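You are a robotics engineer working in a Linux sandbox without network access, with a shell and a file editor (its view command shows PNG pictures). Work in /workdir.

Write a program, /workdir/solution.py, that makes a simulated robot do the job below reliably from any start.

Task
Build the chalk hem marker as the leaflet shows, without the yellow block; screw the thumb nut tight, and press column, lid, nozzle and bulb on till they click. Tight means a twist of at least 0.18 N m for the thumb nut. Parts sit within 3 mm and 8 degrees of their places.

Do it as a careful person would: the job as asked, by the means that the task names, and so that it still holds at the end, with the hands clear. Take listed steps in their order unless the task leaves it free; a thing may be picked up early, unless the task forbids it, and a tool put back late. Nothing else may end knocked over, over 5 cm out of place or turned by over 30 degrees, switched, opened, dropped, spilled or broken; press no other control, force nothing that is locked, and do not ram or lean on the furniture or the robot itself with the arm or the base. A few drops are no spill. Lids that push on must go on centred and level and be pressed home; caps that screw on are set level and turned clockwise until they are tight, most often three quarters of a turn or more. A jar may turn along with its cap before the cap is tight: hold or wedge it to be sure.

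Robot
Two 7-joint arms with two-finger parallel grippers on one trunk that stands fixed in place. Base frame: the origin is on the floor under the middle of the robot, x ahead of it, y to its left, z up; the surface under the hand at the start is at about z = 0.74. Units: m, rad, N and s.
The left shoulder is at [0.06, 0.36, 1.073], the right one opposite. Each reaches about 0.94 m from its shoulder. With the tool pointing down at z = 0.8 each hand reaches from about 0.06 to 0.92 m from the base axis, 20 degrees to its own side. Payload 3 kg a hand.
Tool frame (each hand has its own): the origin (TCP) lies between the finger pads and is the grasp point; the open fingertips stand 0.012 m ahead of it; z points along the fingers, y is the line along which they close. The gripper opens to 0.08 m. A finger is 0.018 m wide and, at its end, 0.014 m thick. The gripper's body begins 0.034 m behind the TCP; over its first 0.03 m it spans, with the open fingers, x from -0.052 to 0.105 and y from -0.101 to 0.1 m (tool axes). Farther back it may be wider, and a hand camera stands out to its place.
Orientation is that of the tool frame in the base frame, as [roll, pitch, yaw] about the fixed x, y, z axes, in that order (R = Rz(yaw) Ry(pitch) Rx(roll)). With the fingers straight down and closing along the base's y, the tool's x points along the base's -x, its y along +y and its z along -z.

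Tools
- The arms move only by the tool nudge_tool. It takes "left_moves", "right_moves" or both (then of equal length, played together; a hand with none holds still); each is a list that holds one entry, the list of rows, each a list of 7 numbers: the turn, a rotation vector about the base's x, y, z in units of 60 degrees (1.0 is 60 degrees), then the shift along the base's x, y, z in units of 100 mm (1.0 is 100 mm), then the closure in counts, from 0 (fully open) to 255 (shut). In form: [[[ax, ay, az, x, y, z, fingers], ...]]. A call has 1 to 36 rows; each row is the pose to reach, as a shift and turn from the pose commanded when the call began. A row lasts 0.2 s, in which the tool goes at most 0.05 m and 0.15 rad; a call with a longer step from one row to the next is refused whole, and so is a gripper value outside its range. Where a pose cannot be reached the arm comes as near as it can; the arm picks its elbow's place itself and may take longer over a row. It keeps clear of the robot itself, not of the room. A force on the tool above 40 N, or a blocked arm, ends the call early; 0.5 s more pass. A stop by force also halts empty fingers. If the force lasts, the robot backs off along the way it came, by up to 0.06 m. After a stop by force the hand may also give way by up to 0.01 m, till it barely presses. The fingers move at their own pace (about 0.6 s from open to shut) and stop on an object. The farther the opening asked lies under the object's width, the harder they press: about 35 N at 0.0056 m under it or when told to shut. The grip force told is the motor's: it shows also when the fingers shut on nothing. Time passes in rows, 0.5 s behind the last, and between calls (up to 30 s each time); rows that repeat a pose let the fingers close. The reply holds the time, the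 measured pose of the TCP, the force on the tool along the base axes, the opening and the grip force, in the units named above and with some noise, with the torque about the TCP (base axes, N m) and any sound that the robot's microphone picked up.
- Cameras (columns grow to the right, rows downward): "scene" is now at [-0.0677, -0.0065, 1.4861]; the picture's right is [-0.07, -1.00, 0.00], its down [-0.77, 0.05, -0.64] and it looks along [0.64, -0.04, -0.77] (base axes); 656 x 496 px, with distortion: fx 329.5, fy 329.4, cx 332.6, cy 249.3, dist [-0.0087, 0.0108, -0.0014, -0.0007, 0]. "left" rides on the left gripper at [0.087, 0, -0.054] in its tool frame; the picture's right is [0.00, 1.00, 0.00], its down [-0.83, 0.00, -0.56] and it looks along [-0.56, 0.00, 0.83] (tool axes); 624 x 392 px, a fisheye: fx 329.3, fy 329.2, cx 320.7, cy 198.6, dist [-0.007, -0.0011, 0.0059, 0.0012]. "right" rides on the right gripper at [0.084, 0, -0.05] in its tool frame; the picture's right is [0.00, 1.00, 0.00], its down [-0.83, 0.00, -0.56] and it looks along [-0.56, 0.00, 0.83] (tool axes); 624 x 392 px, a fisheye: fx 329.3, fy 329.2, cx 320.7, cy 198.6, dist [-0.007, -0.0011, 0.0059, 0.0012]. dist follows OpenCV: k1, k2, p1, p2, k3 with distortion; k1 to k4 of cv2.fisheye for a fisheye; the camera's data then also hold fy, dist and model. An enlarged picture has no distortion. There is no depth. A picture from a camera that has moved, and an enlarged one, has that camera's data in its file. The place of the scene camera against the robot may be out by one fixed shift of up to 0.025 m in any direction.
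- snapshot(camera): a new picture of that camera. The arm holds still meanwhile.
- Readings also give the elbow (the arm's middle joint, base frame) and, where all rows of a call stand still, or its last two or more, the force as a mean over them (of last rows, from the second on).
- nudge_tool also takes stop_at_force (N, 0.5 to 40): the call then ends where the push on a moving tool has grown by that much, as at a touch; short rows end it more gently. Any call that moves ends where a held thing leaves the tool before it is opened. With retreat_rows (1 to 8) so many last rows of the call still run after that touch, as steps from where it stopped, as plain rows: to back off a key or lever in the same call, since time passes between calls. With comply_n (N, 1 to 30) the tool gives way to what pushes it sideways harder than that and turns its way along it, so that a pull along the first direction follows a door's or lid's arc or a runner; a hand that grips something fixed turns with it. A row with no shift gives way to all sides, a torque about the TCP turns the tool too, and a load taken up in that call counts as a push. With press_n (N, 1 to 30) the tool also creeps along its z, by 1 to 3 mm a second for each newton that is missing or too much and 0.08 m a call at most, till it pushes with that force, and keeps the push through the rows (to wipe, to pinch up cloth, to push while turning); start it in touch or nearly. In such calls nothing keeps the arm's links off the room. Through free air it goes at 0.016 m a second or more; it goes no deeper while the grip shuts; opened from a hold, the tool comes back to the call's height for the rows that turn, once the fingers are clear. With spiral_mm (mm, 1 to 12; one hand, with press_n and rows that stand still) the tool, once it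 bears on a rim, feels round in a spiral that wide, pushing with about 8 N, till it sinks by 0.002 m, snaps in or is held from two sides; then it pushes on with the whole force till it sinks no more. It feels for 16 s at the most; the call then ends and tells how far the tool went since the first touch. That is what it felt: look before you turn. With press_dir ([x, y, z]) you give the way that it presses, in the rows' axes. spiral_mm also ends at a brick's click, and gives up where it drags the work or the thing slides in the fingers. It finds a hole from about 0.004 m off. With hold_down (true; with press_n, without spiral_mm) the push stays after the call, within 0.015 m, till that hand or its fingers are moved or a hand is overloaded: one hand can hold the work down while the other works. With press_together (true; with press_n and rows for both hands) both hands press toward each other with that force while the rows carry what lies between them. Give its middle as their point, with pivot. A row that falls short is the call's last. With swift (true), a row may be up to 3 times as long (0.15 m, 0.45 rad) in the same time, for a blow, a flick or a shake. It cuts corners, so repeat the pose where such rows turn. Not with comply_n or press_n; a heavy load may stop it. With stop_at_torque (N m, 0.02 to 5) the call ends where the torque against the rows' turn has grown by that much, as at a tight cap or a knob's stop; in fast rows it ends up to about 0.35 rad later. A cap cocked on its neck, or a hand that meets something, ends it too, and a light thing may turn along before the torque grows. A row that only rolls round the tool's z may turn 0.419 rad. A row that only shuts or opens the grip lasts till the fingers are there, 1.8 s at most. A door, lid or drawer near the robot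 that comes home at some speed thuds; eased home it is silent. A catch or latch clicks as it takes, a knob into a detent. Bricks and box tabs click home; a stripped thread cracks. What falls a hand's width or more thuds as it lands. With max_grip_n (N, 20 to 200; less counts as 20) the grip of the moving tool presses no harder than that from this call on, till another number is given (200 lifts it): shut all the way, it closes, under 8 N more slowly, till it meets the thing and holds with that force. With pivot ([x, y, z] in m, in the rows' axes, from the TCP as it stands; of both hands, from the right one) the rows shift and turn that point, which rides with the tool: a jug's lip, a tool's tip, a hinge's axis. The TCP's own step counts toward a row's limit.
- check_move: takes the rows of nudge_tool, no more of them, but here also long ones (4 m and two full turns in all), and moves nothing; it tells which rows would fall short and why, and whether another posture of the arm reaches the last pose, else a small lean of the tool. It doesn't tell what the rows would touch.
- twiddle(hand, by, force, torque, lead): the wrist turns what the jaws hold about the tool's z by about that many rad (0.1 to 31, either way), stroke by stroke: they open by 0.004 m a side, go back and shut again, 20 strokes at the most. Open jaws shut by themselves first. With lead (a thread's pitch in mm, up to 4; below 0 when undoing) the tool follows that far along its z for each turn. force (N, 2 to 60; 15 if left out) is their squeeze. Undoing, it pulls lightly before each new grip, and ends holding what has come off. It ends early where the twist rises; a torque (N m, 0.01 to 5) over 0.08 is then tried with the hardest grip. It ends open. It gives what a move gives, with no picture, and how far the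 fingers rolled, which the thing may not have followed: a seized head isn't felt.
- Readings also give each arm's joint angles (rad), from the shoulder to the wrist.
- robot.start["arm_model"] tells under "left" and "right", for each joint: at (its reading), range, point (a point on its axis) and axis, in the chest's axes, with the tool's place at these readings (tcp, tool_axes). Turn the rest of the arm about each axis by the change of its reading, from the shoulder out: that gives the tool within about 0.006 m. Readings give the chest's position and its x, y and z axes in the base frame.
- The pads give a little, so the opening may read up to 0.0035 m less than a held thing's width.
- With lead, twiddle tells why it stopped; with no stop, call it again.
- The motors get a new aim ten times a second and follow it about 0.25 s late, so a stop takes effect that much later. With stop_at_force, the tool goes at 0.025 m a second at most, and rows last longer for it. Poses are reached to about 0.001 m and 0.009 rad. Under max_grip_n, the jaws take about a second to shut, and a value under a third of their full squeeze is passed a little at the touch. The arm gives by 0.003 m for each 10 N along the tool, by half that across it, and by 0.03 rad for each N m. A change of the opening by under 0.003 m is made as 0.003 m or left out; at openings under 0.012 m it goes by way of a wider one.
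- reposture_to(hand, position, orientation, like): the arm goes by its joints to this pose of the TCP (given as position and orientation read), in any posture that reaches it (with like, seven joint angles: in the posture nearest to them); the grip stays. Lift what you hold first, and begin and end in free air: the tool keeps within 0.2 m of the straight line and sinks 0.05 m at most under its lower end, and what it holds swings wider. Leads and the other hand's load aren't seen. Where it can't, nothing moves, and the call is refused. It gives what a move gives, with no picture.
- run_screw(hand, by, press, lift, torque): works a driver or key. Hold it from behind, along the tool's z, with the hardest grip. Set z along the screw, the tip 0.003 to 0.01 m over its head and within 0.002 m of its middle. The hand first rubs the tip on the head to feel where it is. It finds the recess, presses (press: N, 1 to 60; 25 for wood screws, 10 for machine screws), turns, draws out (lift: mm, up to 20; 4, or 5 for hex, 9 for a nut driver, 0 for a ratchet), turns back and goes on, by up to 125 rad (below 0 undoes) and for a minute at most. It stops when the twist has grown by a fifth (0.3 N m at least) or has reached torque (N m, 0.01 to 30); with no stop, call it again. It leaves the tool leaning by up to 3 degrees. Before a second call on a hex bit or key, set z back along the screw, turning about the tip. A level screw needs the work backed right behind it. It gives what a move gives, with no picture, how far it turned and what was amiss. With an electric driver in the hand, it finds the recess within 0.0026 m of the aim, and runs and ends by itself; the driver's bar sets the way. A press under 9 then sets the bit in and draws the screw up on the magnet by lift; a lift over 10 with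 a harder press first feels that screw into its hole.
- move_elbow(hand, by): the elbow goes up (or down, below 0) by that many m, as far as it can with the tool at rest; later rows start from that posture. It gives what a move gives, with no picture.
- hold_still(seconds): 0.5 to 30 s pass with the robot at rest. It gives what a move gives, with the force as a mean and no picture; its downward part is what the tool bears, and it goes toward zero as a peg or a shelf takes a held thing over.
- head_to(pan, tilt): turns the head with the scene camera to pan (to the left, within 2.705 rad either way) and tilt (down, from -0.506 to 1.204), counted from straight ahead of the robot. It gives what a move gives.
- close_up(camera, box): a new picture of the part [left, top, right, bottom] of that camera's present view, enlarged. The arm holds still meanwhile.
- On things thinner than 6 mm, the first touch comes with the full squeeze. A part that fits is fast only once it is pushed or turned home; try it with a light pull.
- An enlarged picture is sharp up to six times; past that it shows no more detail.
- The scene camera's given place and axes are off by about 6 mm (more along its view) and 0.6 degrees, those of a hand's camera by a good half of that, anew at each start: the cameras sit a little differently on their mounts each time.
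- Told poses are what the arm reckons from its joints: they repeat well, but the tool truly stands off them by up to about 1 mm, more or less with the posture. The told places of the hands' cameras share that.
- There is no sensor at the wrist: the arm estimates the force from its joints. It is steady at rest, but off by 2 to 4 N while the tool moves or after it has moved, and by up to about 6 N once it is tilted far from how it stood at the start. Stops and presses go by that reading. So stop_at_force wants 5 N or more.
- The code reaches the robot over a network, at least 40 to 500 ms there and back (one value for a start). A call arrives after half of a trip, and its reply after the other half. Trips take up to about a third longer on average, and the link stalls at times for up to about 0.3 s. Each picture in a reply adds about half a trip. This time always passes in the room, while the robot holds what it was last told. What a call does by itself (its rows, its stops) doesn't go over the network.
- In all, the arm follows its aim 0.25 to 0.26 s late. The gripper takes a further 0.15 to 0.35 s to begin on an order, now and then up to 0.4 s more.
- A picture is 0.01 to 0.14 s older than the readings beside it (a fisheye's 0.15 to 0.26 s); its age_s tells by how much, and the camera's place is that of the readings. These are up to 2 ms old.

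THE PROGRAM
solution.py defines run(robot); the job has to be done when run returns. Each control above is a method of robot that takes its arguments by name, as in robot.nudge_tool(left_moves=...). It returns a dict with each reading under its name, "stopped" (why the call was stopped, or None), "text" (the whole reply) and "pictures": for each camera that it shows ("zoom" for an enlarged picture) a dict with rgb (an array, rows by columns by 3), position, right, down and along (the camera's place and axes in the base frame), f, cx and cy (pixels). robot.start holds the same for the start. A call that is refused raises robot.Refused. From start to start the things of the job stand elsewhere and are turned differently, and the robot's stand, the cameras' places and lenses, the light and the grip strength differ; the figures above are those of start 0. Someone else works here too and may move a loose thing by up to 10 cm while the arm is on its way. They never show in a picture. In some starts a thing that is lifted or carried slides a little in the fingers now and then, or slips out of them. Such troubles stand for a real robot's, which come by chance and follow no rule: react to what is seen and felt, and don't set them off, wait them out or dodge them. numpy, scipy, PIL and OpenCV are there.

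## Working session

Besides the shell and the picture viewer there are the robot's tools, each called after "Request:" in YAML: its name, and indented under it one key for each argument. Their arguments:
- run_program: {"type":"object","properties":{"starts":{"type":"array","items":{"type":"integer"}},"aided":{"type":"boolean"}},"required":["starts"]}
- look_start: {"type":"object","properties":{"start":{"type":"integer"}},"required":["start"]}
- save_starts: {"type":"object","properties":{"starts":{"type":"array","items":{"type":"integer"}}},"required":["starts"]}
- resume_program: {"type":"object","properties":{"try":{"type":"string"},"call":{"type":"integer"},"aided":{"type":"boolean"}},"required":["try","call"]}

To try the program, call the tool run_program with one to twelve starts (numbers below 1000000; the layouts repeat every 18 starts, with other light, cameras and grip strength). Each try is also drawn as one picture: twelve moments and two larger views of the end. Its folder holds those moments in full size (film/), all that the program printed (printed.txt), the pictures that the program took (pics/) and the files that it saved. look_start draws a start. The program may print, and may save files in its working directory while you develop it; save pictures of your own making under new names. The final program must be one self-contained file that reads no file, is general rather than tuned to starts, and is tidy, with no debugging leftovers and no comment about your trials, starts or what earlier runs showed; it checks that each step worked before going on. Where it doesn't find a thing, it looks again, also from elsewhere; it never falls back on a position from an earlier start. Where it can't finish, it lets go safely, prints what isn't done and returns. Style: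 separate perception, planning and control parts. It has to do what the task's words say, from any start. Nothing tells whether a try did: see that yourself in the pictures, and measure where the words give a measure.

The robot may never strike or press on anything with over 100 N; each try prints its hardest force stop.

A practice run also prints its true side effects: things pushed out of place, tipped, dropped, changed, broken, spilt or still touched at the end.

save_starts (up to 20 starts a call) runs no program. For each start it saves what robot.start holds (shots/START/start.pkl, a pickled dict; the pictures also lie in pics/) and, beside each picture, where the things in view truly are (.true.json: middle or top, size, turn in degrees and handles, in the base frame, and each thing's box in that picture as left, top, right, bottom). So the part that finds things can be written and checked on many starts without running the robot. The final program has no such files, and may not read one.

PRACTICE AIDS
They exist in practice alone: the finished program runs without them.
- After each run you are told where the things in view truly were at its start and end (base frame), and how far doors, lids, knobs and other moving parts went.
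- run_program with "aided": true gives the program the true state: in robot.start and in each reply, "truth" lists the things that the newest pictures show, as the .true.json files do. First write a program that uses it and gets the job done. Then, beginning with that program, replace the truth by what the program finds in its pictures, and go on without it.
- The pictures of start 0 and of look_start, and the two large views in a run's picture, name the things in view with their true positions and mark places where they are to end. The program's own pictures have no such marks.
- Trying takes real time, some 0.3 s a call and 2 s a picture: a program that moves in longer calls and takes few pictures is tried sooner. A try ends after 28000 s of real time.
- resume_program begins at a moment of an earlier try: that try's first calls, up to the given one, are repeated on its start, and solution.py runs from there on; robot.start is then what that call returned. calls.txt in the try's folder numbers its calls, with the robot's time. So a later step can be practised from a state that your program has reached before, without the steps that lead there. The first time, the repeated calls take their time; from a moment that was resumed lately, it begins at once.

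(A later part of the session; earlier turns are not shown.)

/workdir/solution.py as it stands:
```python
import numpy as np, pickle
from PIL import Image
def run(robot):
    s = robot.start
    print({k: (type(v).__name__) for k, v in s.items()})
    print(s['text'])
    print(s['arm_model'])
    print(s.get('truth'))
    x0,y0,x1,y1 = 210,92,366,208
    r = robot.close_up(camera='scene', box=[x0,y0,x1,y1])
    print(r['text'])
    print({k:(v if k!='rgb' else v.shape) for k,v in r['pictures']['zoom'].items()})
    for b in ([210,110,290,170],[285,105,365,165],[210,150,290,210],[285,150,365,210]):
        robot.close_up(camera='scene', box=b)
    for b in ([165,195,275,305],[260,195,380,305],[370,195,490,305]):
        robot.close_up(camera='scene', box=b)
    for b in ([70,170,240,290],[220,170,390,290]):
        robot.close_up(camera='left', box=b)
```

View /workdir/dev/m0.png

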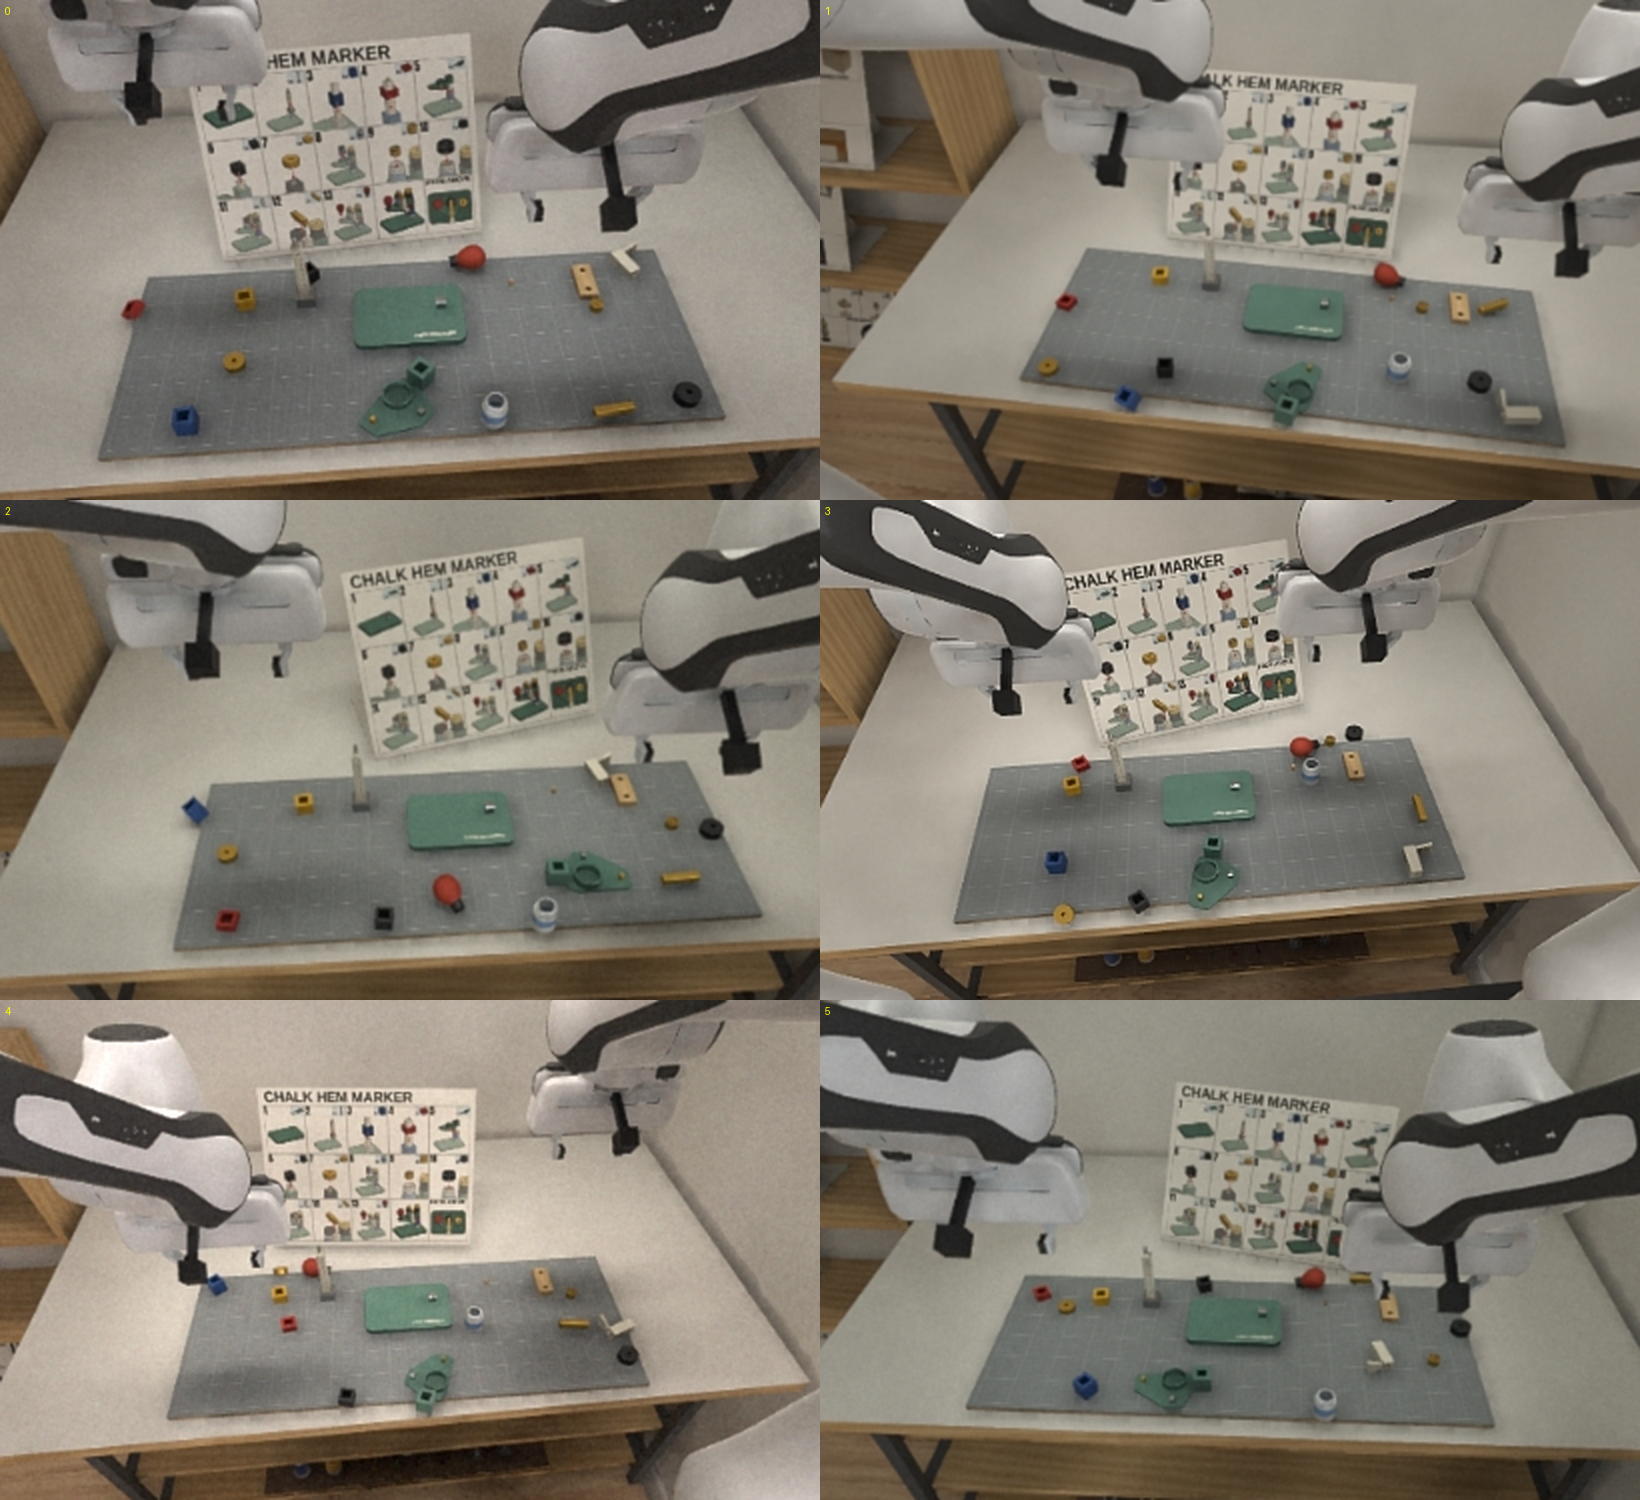

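View /workdir/dev/m1.png

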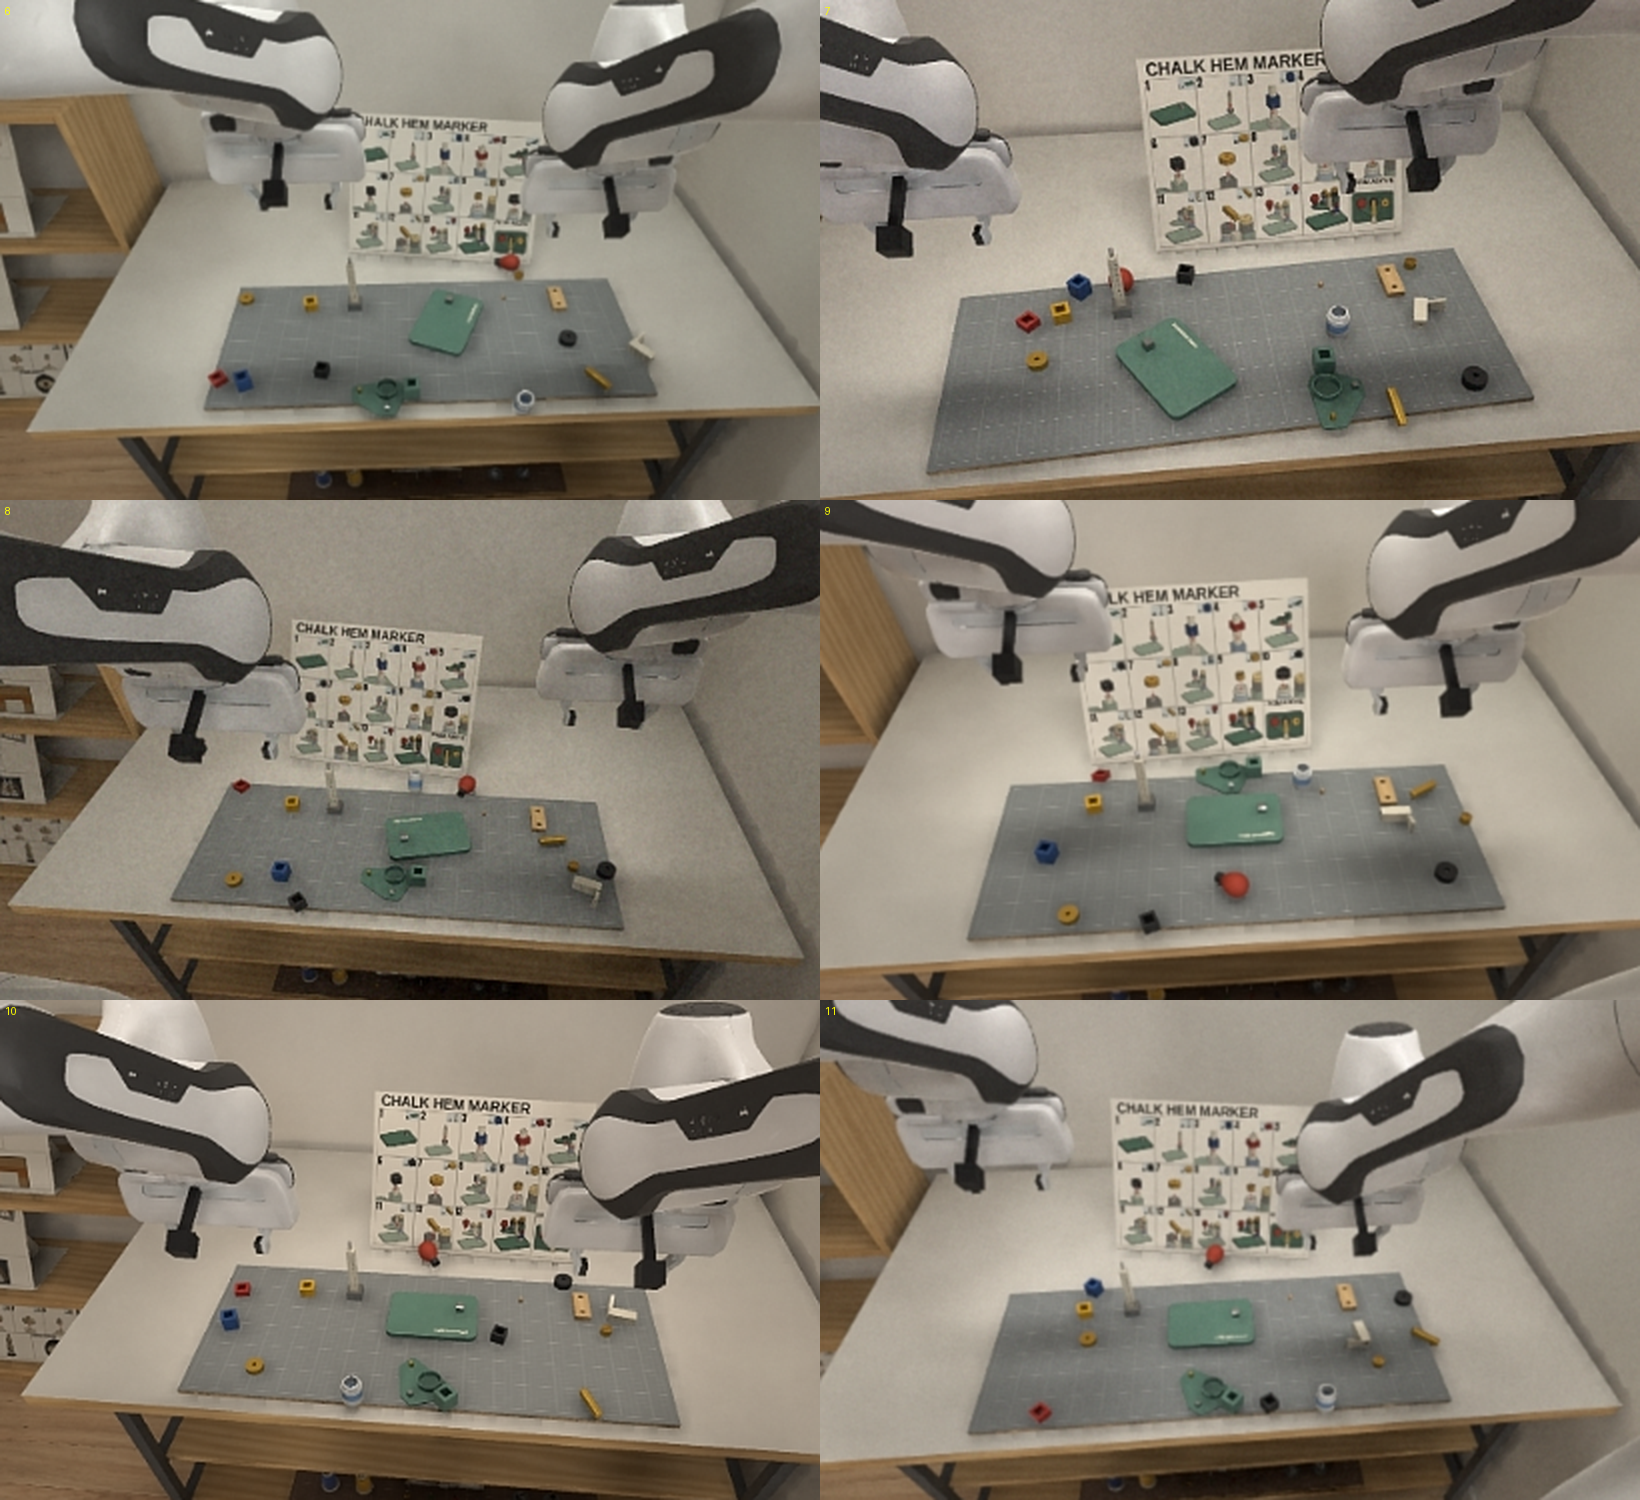

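View /workdir/dev/m2.png

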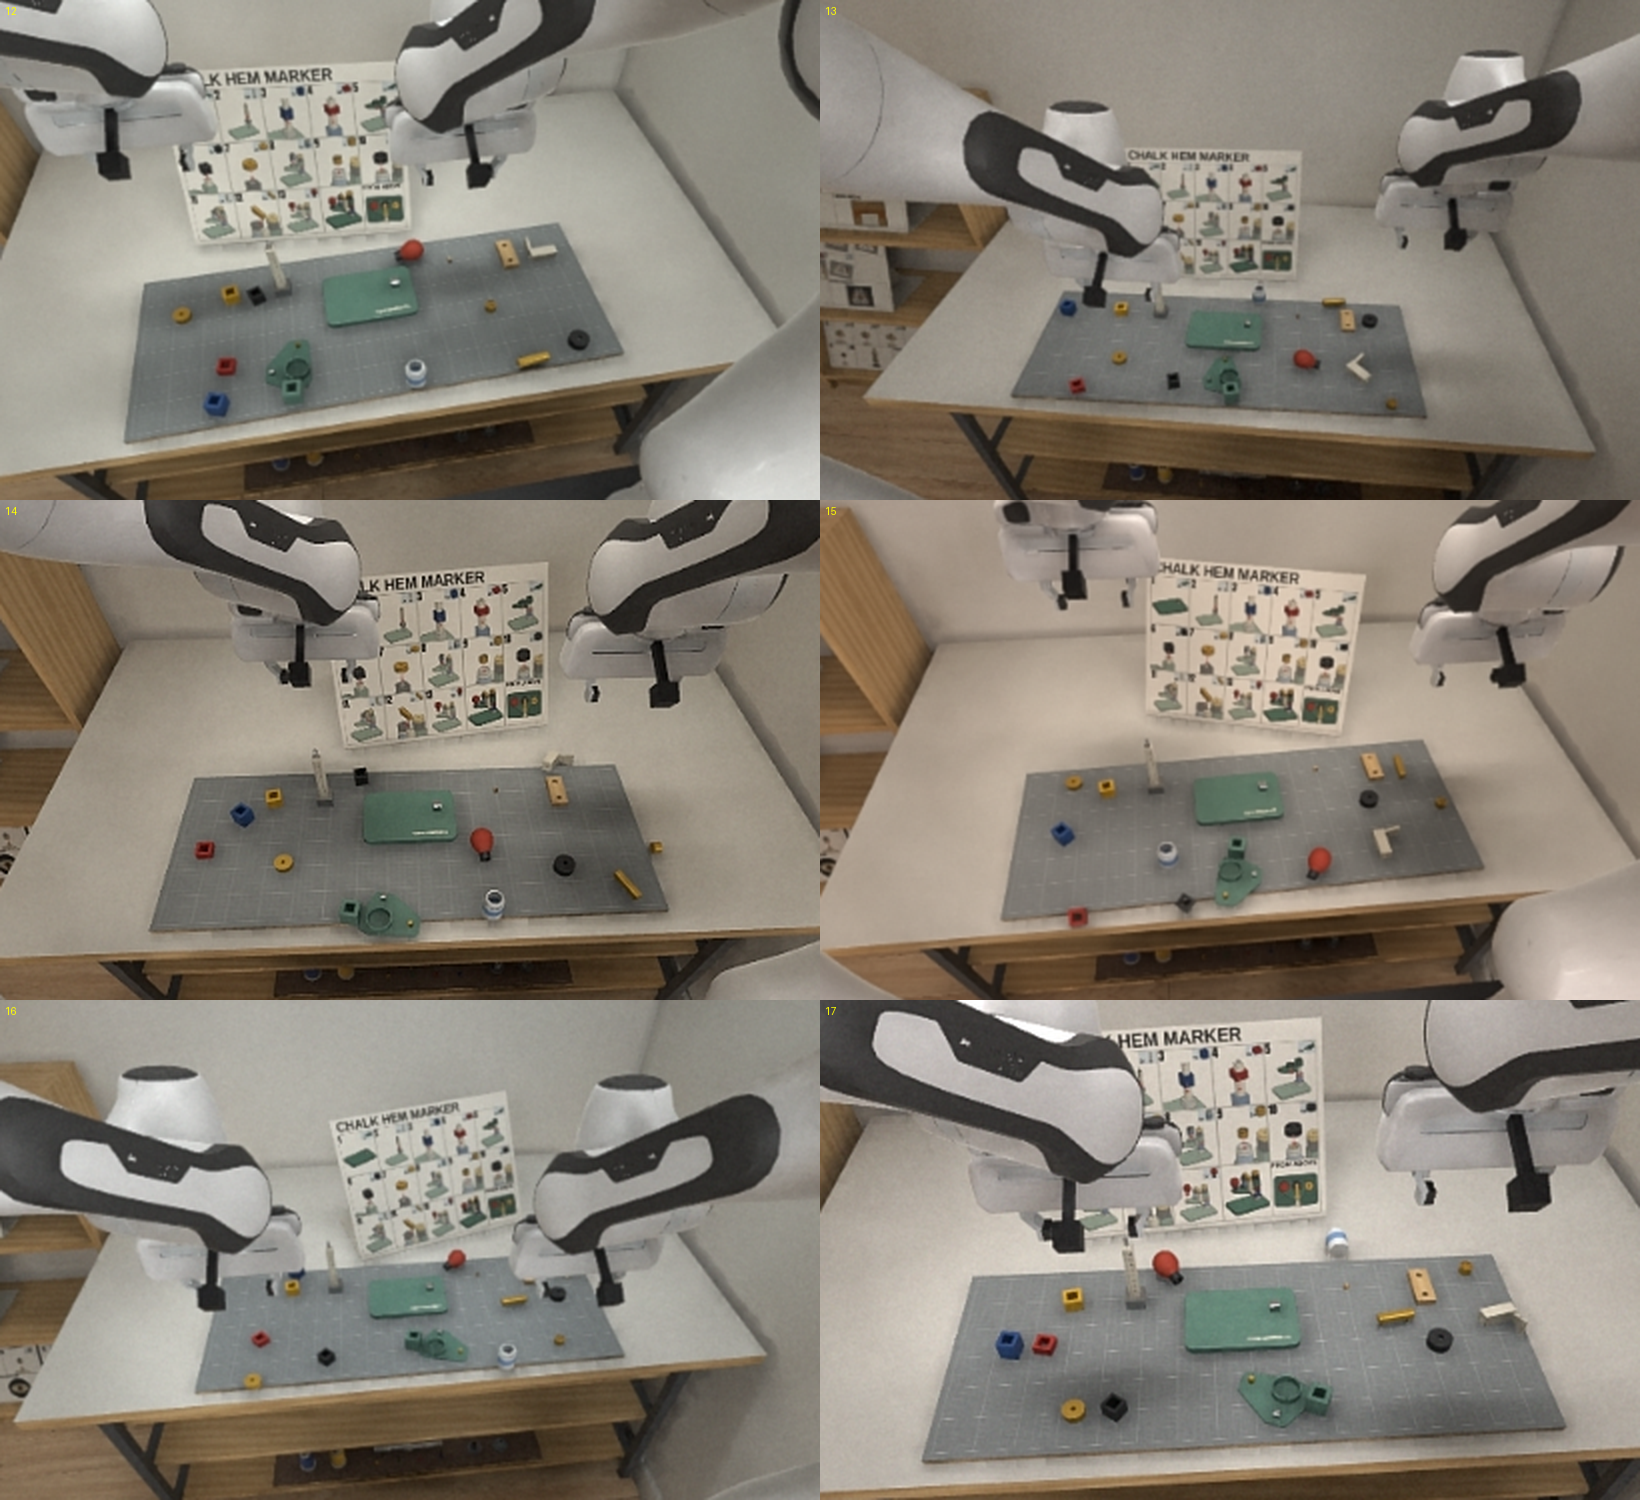

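```bash
cd /workdir; cat > dev/lib0.py <<'EOF'
import numpy as np, pickle, time
from scipy.spatial.transform import Rotation as Rot
def rpy(o): return Rot.from_euler('xyz', o).as_matrix()
def rv(v): return Rot.from_rotvec(v).as_matrix()
DOWN = np.diag([-1.,1,-1])
def Rz(d): return rv([0,0,np.radians(d)])
def Ry(d): return rv([0,np.radians(d),0])
def Rx(d): return rv([np.radians(d),0,0])
class B:
    def __init__(s, robot):
        s.r=robot; s.last=robot.start; s.cl={'left':0,'right':0}; s.log=[]
    def pose(s,h): return np.array(s.last[h+'_position']), rpy(s.last[h+'_orientation'])
    def call(s,name,**k):
        t=time.time()
        r=getattr(s.r,name)(**k)
        if 'left_position' in r: s.last=r
        s.dt=time.time()-t
        return r
    def move(s,h,p=None,R=None,cl=None,v=0.04,w=0.13,hold=0,**k):
        p0,R0=s.pose(h)
        p=p0 if p is None else np.array(p,float); R=R0 if R is None else R
        if cl is not None: s.cl[h]=cl
        d=p-p0; a=Rot.from_matrix(R@R0.T).as_rotvec()
        n=int(max(1,np.ceil(np.linalg.norm(d)/v),np.ceil(np.linalg.norm(a)/w)))
        rows=[list(a*(i/n)/(np.pi/3))+list(d*(i/n)*10)+[s.cl[h]] for i in range(1,n+1)]
        rows+=[rows[-1]]*hold
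        return s.call('nudge_tool',**{h+'_moves':[rows]},**k)
    def zoom(s,cam,pt,half,pic=None):
        pic=pic or s.call('snapshot',camera=cam)['pictures'][cam]
        u,v=proj(pic,np.array(pt))
        H,W=pic['rgb'].shape[:2]
        hw=half; hh=half*H/W
        b=[max(0,u-hw),max(0,v-hh),min(W,u+hw),min(H,v+hh)]
        return s.call('close_up',camera=cam,box=[int(x) for x in b])
def proj(pic,P):
    d=np.asarray(P)-pic['position']
    x,y,z=d@pic['right'],d@pic['down'],d@pic['along']
    if pic.get('model')=='fisheye':
        r=np.hypot(x,y); th=np.arctan2(r,z); k=pic['dist']
        td=th*(1+k[0]*th**2+k[1]*th**4+k[2]*th**6+k[3]*th**8)
        return pic['cx']+pic['f']*td*x/r, pic['cy']+pic['fy']*td*y/r
    return pic['cx']+pic['f']*x/z, pic['cy']+pic['f']*y/z
EOF
cat dev/lib0.py > solution.py; cat >> solution.py <<'EOF'
def run(robot):
    b=B(robot)
    r=b.move('right',[0.45,-0.35,1.05]); print(r['text'], b.dt, list(r['pictures']))
    r=b.move('left',[0.66,0.06,1.06],Ry(-15)@DOWN); print(r['text'], b.dt)
    pic=b.call('snapshot',camera='left')['pictures']['left']; print(b.dt)
    c=np.array([0.853,0.059,0.873]); u=Rz(5)@np.array([0,-1,0]); up=Rz(5)@np.array([0.5,0,0.866])
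    for row in range(3):
        for col in range(5):
            pt=c+u*(col-2)*0.08+up*(0.065-row*0.085)
            r=b.zoom('left',pt,85,pic)
    print(r['text'], b.dt)
EOF
```

```text
(no output)
```

Request:
run_program:
  starts: [0]

```text
start 0: the program ran to its end; ended at 4 s after 18 calls; force stops 0; side effects: none; picture: runs/003_start0/film.png
truly, at the start (base frame, m): hem marker base middle [0.588, -0.028, 0.763], turned -90.0 degrees; blue gauge block middle [0.426, 0.265, 0.763], turned -176.0 degrees; red gauge block middle [0.635, 0.377, 0.754], turned -15.0 degrees; marker carriage middle [0.436, -0.014, 0.764], turned -43.0 degrees; top sleeve middle [0.685, 0.12, 0.76], turned -51.0 degrees; chalk jar middle [0.408, -0.127, 0.77], turned -161.0 degrees; chalk sieve middle [0.588, -0.304, 0.755], turned -50.0 degrees; feed pipe middle [0.403, -0.281, 0.759], turned 5.0 degrees; scale column middle [0.638, 0.122, 0.811], turned -90.0 degrees; thumb nut middle [0.523, 0.216, 0.754], turned 164.0 degrees; jar lid middle [0.422, -0.385, 0.756], turned 82.0 degrees; fan nozzle middle [0.672, -0.379, 0.76], turned 112.0 degrees; puffer bulb middle [0.693, -0.125, 0.766], turned 142.0 degrees; yellow gauge block middle [0.638, 0.212, 0.759], turned -80.0 degrees; hem marker work board middle [0.548, -0.028, 0.75], turned -90.0 degrees; hem marker leaflet middle [0.853, 0.059, 0.873], turned -85.0 degrees
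truly, at the end (base frame, m): hem marker base middle [0.588, -0.028, 0.763], turned -90.0 degrees; blue gauge block middle [0.426, 0.265, 0.763], turned -176.0 degrees; red gauge block middle [0.635, 0.377, 0.754], turned -15.0 degrees; marker carriage middle [0.436, -0.014, 0.764], turned -43.0 degrees; top sleeve middle [0.685, 0.12, 0.76], turned -51.0 degrees; chalk jar middle [0.408, -0.127, 0.77], turned -161.0 degrees; chalk sieve middle [0.588, -0.304, 0.755], turned -50.0 degrees; feed pipe middle [0.403, -0.281, 0.759], turned 5.0 degrees; scale column middle [0.638, 0.122, 0.811], turned -90.0 degrees; thumb nut middle [0.523, 0.216, 0.754], turned 164.0 degrees; jar lid middle [0.422, -0.385, 0.756], turned 82.0 degrees; fan nozzle middle [0.672, -0.379, 0.76], turned 112.0 degrees; puffer bulb middle [0.693, -0.125, 0.766], turned 142.0 degrees; hem marker leaflet middle [0.853, 0.059, 0.873], turned -85.0 degrees; yellow gauge block middle [0.638, 0.212, 0.759], turned -80.0 degrees; hem marker work board middle [0.548, -0.028, 0.75], turned -90.0 degrees
clock: 1.4
left_position: [0.6113, 0.2079, 1.0844]
left_orientation: [-3.142, 0.0, 3.141]
left_wrist_force: [0.6, 1.9, 1.5]
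left_ft_torque: [-0.21, -0.02, -0.02]
left_finger_gap: 0.08
left_finger_force: 0.1
left_joint angles: [0.192, 0.061, 0.079, 1.957, -0.005, 1.122, 0.274]
left_elbow: [0.158, 0.334, 1.3831]
right_position: [0.45, -0.3501, 1.0503]
right_orientation: [3.136, -0.002, -3.14]
right_wrist_force: [-0.1, 0.8, 0.4]
right_ft_torque: [-0.13, 0.01, 0.01]
right_finger_gap: 0.08
right_finger_force: 0.0
right_joint angles: [0.075, -0.461, -0.049, 2.595, -0.021, 1.009, 0.038]
right_elbow: [-0.0059, -0.3689, 1.393]
right joints allow a turn about the tool's z of: [2.967, -4.538]
chest position: [0.0002, 0.0001, 1.073]
chest axes: [[1.0, 0.0, -0.0002], [0.0, 1.0, -0.0002], [0.0002, 0.0002, 1.0]]
head pan, tilt: [-0.066, 0.876] 1.1454977989196777 []
clock: 2.7
left_position: [0.66, 0.0594, 1.0599]
left_orientation: [3.136, 0.26, -3.141]
left_wrist_force: [-0.4, 0.8, 1.8]
left_ft_torque: [-0.21, -0.05, 0.02]
left_finger_gap: 0.08
left_finger_force: 0.2
left_joint angles: [0.354, 0.272, 0.147, 1.806, -0.222, 0.85, 0.621]
left_elbow: [0.2089, 0.292, 1.355]
right_position: [0.4496, -0.3502, 1.0504]
right_orientation: [3.142, -0.002, 3.141]
right_wrist_force: [-0.5, 2.1, -1.1]
right_ft_torque: [-0.39, -0.01, -0.12]
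right_finger_gap: 0.08
right_finger_force: 0.1
right_joint angles: [0.073, -0.461, -0.047, 2.594, -0.023, 1.011, 0.044]
right_elbow: [-0.0059, -0.3689, 1.393]
left joints allow a turn about the tool's z of: [4.363, -1.571]
chest position: [-0.0001, 0.0, 1.073]
chest axes: [[1.0, 0.0, 0.0001], [0.0, 1.0, -0.0001], [-0.0001, 0.0001, 1.0]]
head pan, tilt: [-0.066, 0.876] 1.0236759185791016
1.7639553546905518
2.82 times; it has an f, cx and cy of its own 1.0890719890594482
```

```bash
cd /workdir; ls runs/003_start0/pics | head -50 | tr '\n' ' '; cat > dev/mont.py <<'EOF'
import sys
from PIL import Image, ImageDraw
def mont(files,out,cols,w=None,rot=0,crop=None):
    ims=[Image.open(f).convert('RGB') for f in files]
    if rot: ims=[i.rotate(rot,expand=True) for i in ims]
    if crop: ims=[i.crop(crop) for i in ims]
    if w: ims=[i.resize((w,int(i.height*w/i.width)),Image.LANCZOS) for i in ims]
    W=max(i.width for i in ims);H=max(i.height for i in ims)
    M=Image.new('RGB',(W*cols,H*((len(ims)+cols-1)//cols)))
    for k,(i,f) in enumerate(zip(ims,files)):
        ImageDraw.Draw(i).text((3,3),f.split('/')[-1][:-4],fill=(255,0,255))
        M.paste(i,((k%cols)*W,(k//cols)*H))
    M.save(out)
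if __name__=='__main__':
    mont(sys.argv[4:],sys.argv[1],int(sys.argv[2]),int(sys.argv[3]) or None)
EOF
cd dev; python3 -c "
from mont import *; import glob
f=sorted(glob.glob('../runs/003_start0/pics/*zoom.png'))
mont(f[:9],'a.png',3,rot=180,crop=(60,0,564,392)); mont(f[9:],'b.png',3,rot=180,crop=(60,0,564,392))"
```

```text
000_left.json 000_left.png 000_right.json 000_right.png 000_scene.json 000_scene.png 003_left.json 003_left.png 004_zoom.json 004_zoom.png 005_zoom.json 005_zoom.png 006_zoom.json 006_zoom.png 007_zoom.json 007_zoom.png 008_zoom.json 008_zoom.png 009_zoom.json 009_zoom.png 010_zoom.json 010_zoom.png 011_zoom.json 011_zoom.png 012_zoom.json 012_zoom.png 013_zoom.json 013_zoom.png 014_zoom.json 014_zoom.png 015_zoom.json 015_zoom.png 016_zoom.json 016_zoom.png 017_zoom.json 017_zoom.png 018_zoom.json 018_zoom.png 
```

View /workdir/dev/a.png

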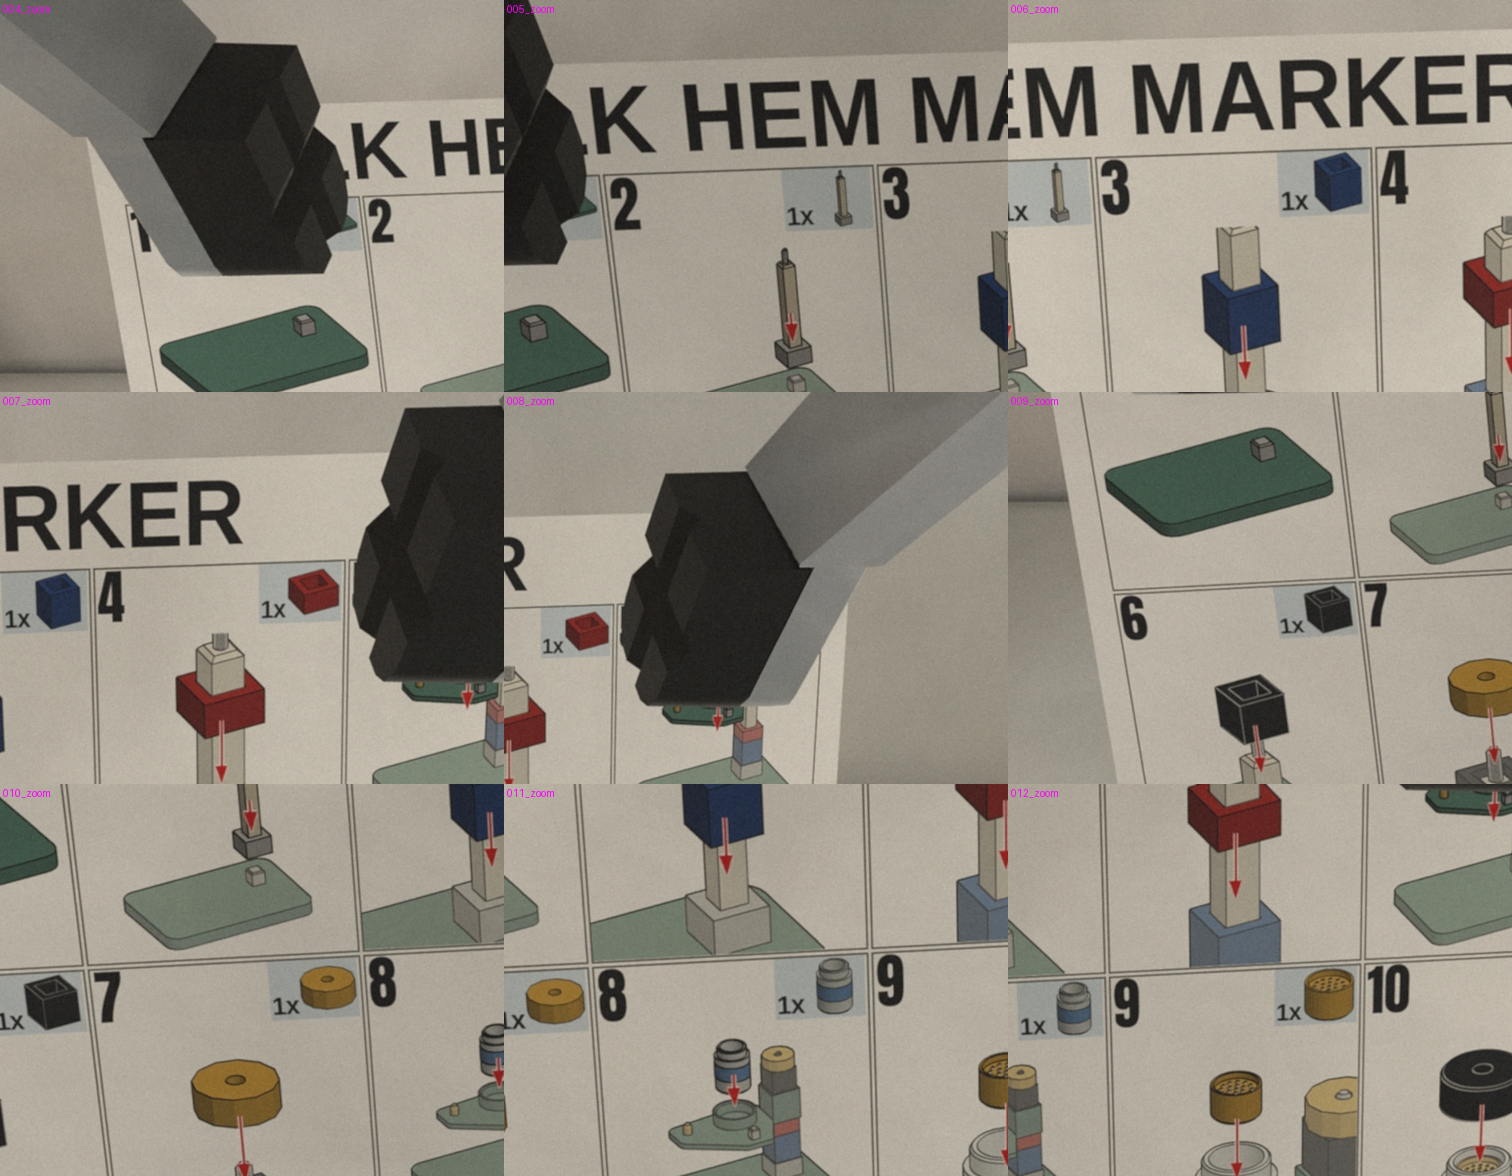

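View /workdir/dev/b.png

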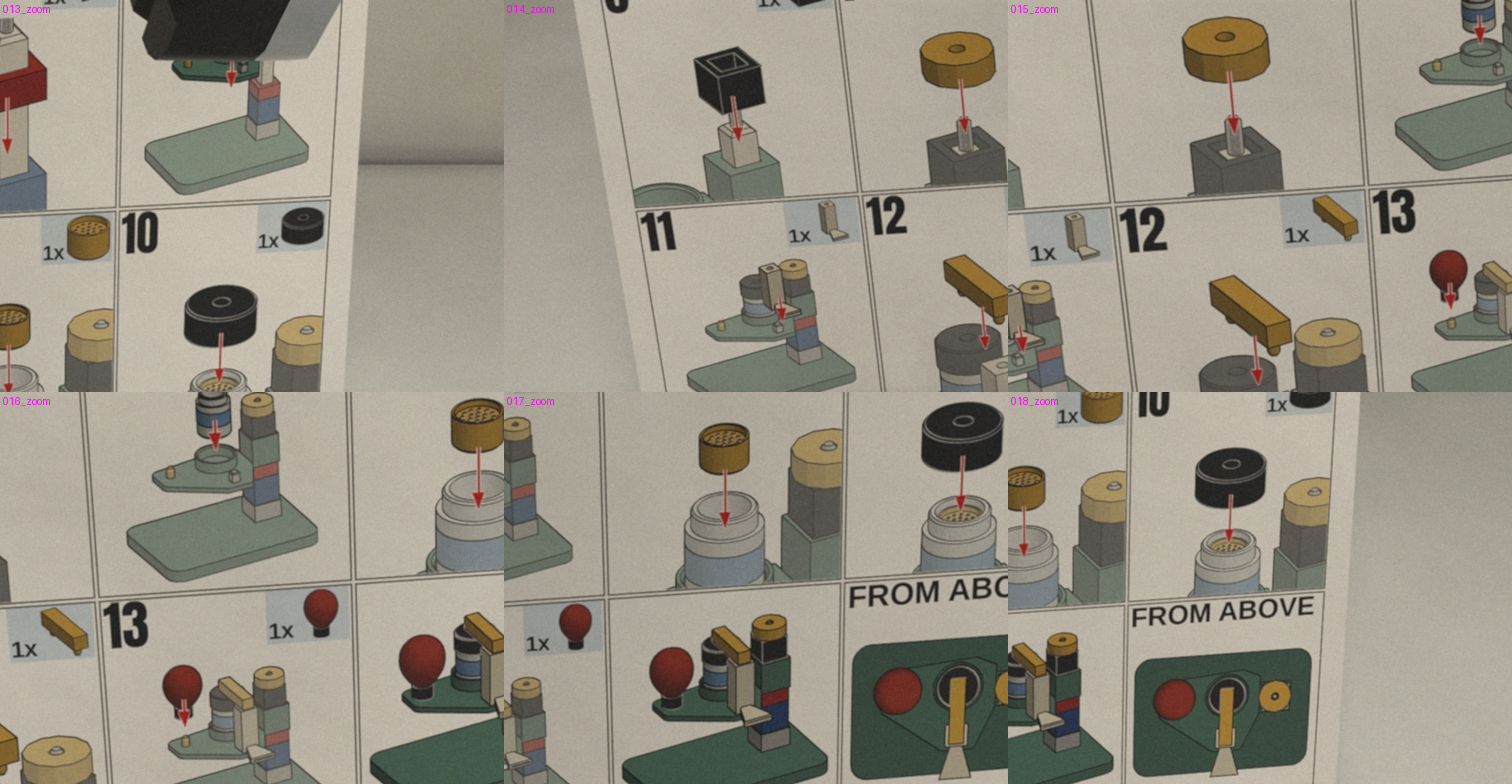

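```bash
cd /workdir; cat runs/003_start0/pics/003_left.json runs/003_start0/pics/004_zoom.json; cat >> dev/lib0.py <<'EOF'
def cam_in_tool(b,h):
    s=b.r.start; pic=s['pictures'][h]
    p=np.array(s[h+'_position']); R=rpy(s[h+'_orientation'])
    return R.T@(pic['position']-p), R.T@pic['along']
def look(b,h,pt,dist,yaw,pitch=0,size=0.05,name='',via=True):
    R=Rz(yaw)@Ry(pitch)@DOWN
    c,a=cam_in_tool(b,h)
    p=np.array(pt)-R@a*dist-R@c
    if via:
        p0,R0=b.pose(h)
        if np.linalg.norm(p0[:2]-p[:2])>0.1 or abs(Rot.from_matrix(R@R0.T).magnitude())>0.3:
            if p0[2]<0.92: b.move(h,[p0[0],p0[1],0.93])
            b.move(h,[p[0],p[1],max(0.93,p[2])],R)
    r=b.move(h,p,R,hold=3)
    half=max(52,329*size/dist*0.8)
    box=[int(320-half),int(198-half*392/624),int(320+half),int(198+half*392/624)]
    z=b.call('close_up',camera=h,box=box)
    pic=z['pictures']['zoom']
    b.log.append(dict(name=name,hand=h,pic=pic,p=b.pose(h)[0],R=b.pose(h)[1],q=b.last[h+'_joint angles'],keys=list(z)))
    print(name,yaw,pitch,np.round((b.pose(h)[0]-p)*1000,1),np.round(np.degrees(Rot.from_matrix(b.pose(h)[1]@R.T).as_rotvec()),2))
    return pic
EOF
cat dev/lib0.py > solution.py; cat >> solution.py <<'EOF'
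def run(robot):
    b=B(robot)
    T={o['name']:np.array(o['centre']) for o in robot.start['truth']}
    b.move('left',[0.45,0.4,1.05])
    for n,size in (('jar lid',.045),('feed pipe',.055),('chalk jar',.055),('chalk sieve',.03),('fan nozzle',.06),('puffer bulb',.06),('marker carriage',.11)):
        for yaw,pitch,d in ((0,0,.15),(75,-20,.17),(-70,25,.15)):
            look(b,'right',T[n],d,yaw,pitch,size,n)
    look(b,'right',[0.613,-0.078,0.77],.13,0,0,0.03,'peg')
    look(b,'right',[0.613,-0.078,0.77],.15,70,-25,0.03,'peg')
    look(b,'right',[0.588,-0.028,0.763],.22,0,25,0.16,'base')
    b.move('right',[0.45,-0.4,1.05],DOWN)
    for n,size in (('blue gauge block',.045),('thumb nut',.04),('red gauge block',.04)):
        for yaw,pitch,d in ((0,0,.15),(-75,-20,.17),(70,25,.15)):
            look(b,'left',T[n],d,yaw,pitch,size,n)
    look(b,'left',[0.638,0.122,0.86],.15,0,-25,.04,'coltop')
    look(b,'left',[0.638,0.122,0.81],.2,-40,-25,.13,'col')
    look(b,'left',T['top sleeve'],.2,-90,10,.04,'sleeve')
    print(b.log[-1]['keys'])
    pickle.dump((robot.start,b.log),open('log.pkl','wb'))
EOF
```

```text
{"position": [0.5628, 0.0598, 1.0893], "right": [-0.003, 1.0, 0.0059], "down": [0.6544, -0.0025, 0.7562], "along": [0.7562, 0.0061, -0.6543], "f": 329.3, "cx": 320.7, "cy": 198.6, "fy": 329.2, "dist": [-0.007, -0.0011, 0.0059, 0.0012], "model": "fisheye", "age_s": 0.201}{"position": [0.5625, 0.0594, 1.089], "right": [-0.0023, 1.0, 0.0054], "down": [0.6545, -0.0026, 0.7561], "along": [0.7561, 0.0052, -0.6544], "f": 881.2, "cx": -155.3, "cy": 73.7, "age_s": 0.204}
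```

Request:
run_program:
  starts: [0]
  aided: true

```text
start 0: the program ran to its end; ended at 222 s after 143 calls; force stops 1, the hardest at 40 N; side effects: hem column is still touched; picture: runs/004_start0/film.png
truly, at the start (base frame, m): hem marker base middle [0.588, -0.028, 0.763], turned -90.0 degrees; blue gauge block middle [0.426, 0.265, 0.763], turned -176.0 degrees; red gauge block middle [0.635, 0.377, 0.754], turned -15.0 degrees; marker carriage middle [0.436, -0.014, 0.764], turned -43.0 degrees; top sleeve middle [0.685, 0.12, 0.76], turned -51.0 degrees; chalk jar middle [0.408, -0.127, 0.77], turned -161.0 degrees; chalk sieve middle [0.588, -0.304, 0.755], turned -50.0 degrees; feed pipe middle [0.403, -0.281, 0.759], turned 5.0 degrees; scale column middle [0.638, 0.122, 0.811], turned -90.0 degrees; thumb nut middle [0.523, 0.216, 0.754], turned 164.0 degrees; jar lid middle [0.422, -0.385, 0.756], turned 82.0 degrees; fan nozzle middle [0.672, -0.379, 0.76], turned 112.0 degrees; puffer bulb middle [0.693, -0.125, 0.766], turned 142.0 degrees; yellow gauge block middle [0.638, 0.212, 0.759], turned -80.0 degrees; hem marker work board middle [0.548, -0.028, 0.75], turned -90.0 degrees; hem marker leaflet middle [0.853, 0.059, 0.873], turned -85.0 degrees
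truly, at the end (base frame, m): hem marker base middle [0.588, -0.028, 0.763], turned -90.0 degrees; blue gauge block middle [0.426, 0.265, 0.763], turned -176.0 degrees; red gauge block middle [0.636, 0.383, 0.752], turned -4.0 degrees; marker carriage middle [0.436, -0.014, 0.764], turned -43.0 degrees; top sleeve middle [0.685, 0.12, 0.76], turned -51.0 degrees; chalk jar middle [0.408, -0.127, 0.77], turned -161.0 degrees; chalk sieve middle [0.588, -0.304, 0.755], turned -50.0 degrees; feed pipe middle [0.403, -0.281, 0.759], turned 5.0 degrees; scale column middle [0.638, 0.122, 0.811], turned -90.0 degrees; thumb nut middle [0.523, 0.216, 0.754], turned 164.0 degrees; jar lid middle [0.422, -0.385, 0.756], turned 82.0 degrees; fan nozzle middle [0.672, -0.379, 0.76], turned 112.0 degrees; puffer bulb middle [0.693, -0.125, 0.766], turned 142.0 degrees; yellow gauge block middle [0.638, 0.212, 0.759], turned -80.0 degrees; hem marker leaflet middle [0.853, 0.059, 0.873], turned -85.0 degrees; hem marker work board middle [0.548, -0.028, 0.75], turned -90.0 degrees
jar lid 0 0 [ 0.7 -0.7 -0.4] [ 0.02  0.11 -0.03]
jar lid 75 -20 [-0.2 -0.7  0.1] [ 0.28 -0.05 -0.07]
jar lid -70 25 [-0.7 -0.3 -0.1] [-0.01 -0.2   0.21]
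feed pipe 0 0 [-0.4 -0.8  0.5] [-0.09 -0.11  0.03]
feed pipe 75 -20 [ 0.2 -0.4 -0.3] [ 0.05  0.19 -0.24]
feed pipe -70 25 [-0.1  0.3 -0.6] [-0.01 -0.2   0.04]
chalk jar 0 0 [ 0.3 -0.3  0. ] [-0.09 -0.11 -0.21]
chalk jar 75 -20 [-0.5 -0.4  0.4] [-0.21 -0.31  0.08]
chalk jar -70 25 [ 0.3  0.2 -0.2] [-0.08  0.    0.37]
chalk sieve 0 0 [-0.3 -0.2  0.1] [-0.09 -0.17 -0.32]
chalk sieve 75 -20 [ 0.  -0.1 -1. ] [-0.23  0.03 -0.15]
chalk sieve -70 25 [-0.4 -0.7  0. ] [ 0.19 -0.24 -0.07]
fan nozzle 0 0 [-0.2  0.5  0. ] [ 0.09  0.11 -0.32]
fan nozzle 75 -20 [-0.4  0.3 -0.1] [ 0.1  -0.05 -0.09]
fan nozzle -70 25 [0.5 0.4 0. ] [-0.04 -0.1   0.08]
puffer bulb 0 0 [-0.4  0.2 -0.5] [ 0.49  0.23 -0.21]
puffer bulb 75 -20 [-0.1  0.  -0.4] [ 0.11 -0.01 -0.07]
puffer bulb -70 25 [-0.1  0.2  1. ] [-0.22 -0.28  0.21]
marker carriage 0 0 [0.1 0.3 0.3] [0.21 0.23 0.02]
marker carriage 75 -20 [-0.2  0.5  0.1] [ 0.02  0.08 -0.16]
marker carriage -70 25 [-0. -0.  0.] [-0.15 -0.14  0.08]
peg 0 0 [ 0.5 -1.   0.4] [-0.21 -0.29 -0.49]
peg 70 -25 [ 0.7 -0.7 -0. ] [-0.1  -0.05  0.13]
base 0 25 [-0.4 -0.8  0.2] [ 0.29 -0.08  0.19]
blue gauge block 0 0 [-0.5  0.3  0.4] [-0.03 -0.    0.02]
blue gauge block -75 -20 [-0.   0.3  0.1] [ 0.26  0.16 -0.01]
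blue gauge block 70 25 [ 0.3  0.4 -0.1] [-0.37  0.1  -0.17]
thumb nut 0 0 [-0.9  0.4 -0. ] [-0.09 -0.11  0.09]
thumb nut -75 -20 [-0.3  0.6  0. ] [0.09 0.11 0.16]
thumb nut 70 25 [-1.   0.5 -0.5] [ 0.15 -0.14  0.03]
red gauge block 0 0 [-0.  -0.5 -0.8] [ 0.21 -0.   -0.09]
red gauge block -75 -20 [-0.4 -0.5  0.6] [-0.07  0.29  0.09]
red gauge block 70 25 [-0.5  0.1  0.3] [-0.37 -0.23  0.04]
coltop 0 -25 [-0.6 -0.2  0.3] [-0.29 -0.09 -0.46]
col -40 -25 [-0.5  0.3 -0.8] [0.17 0.33 0.16]
sleeve -90 10 [ 0.4  0.3 12.5] [-0.37  0.09  0.08]
['stopped', 'text', '5.87 times; it has an f, cx and cy of its own', 'truth', 'pictures']
```

```bash
cd /workdir; ls runs/004_start0/ ; cd dev; python3 -c "
from mont import *; import glob
f=sorted(glob.glob('../runs/004_start0/pics/*zoom.png'))
mont(f[:12],'a.png',3,rot=180,crop=(60,0,564,392)); mont(f[12:24],'b.png',3,rot=180,crop=(60,0,564,392)); mont(f[24:],'c.png',3,rot=180,crop=(60,0,564,392))"
```

```text
calls.txt
film
film.png
log.pkl
pics
printed.txt
solution.py
```

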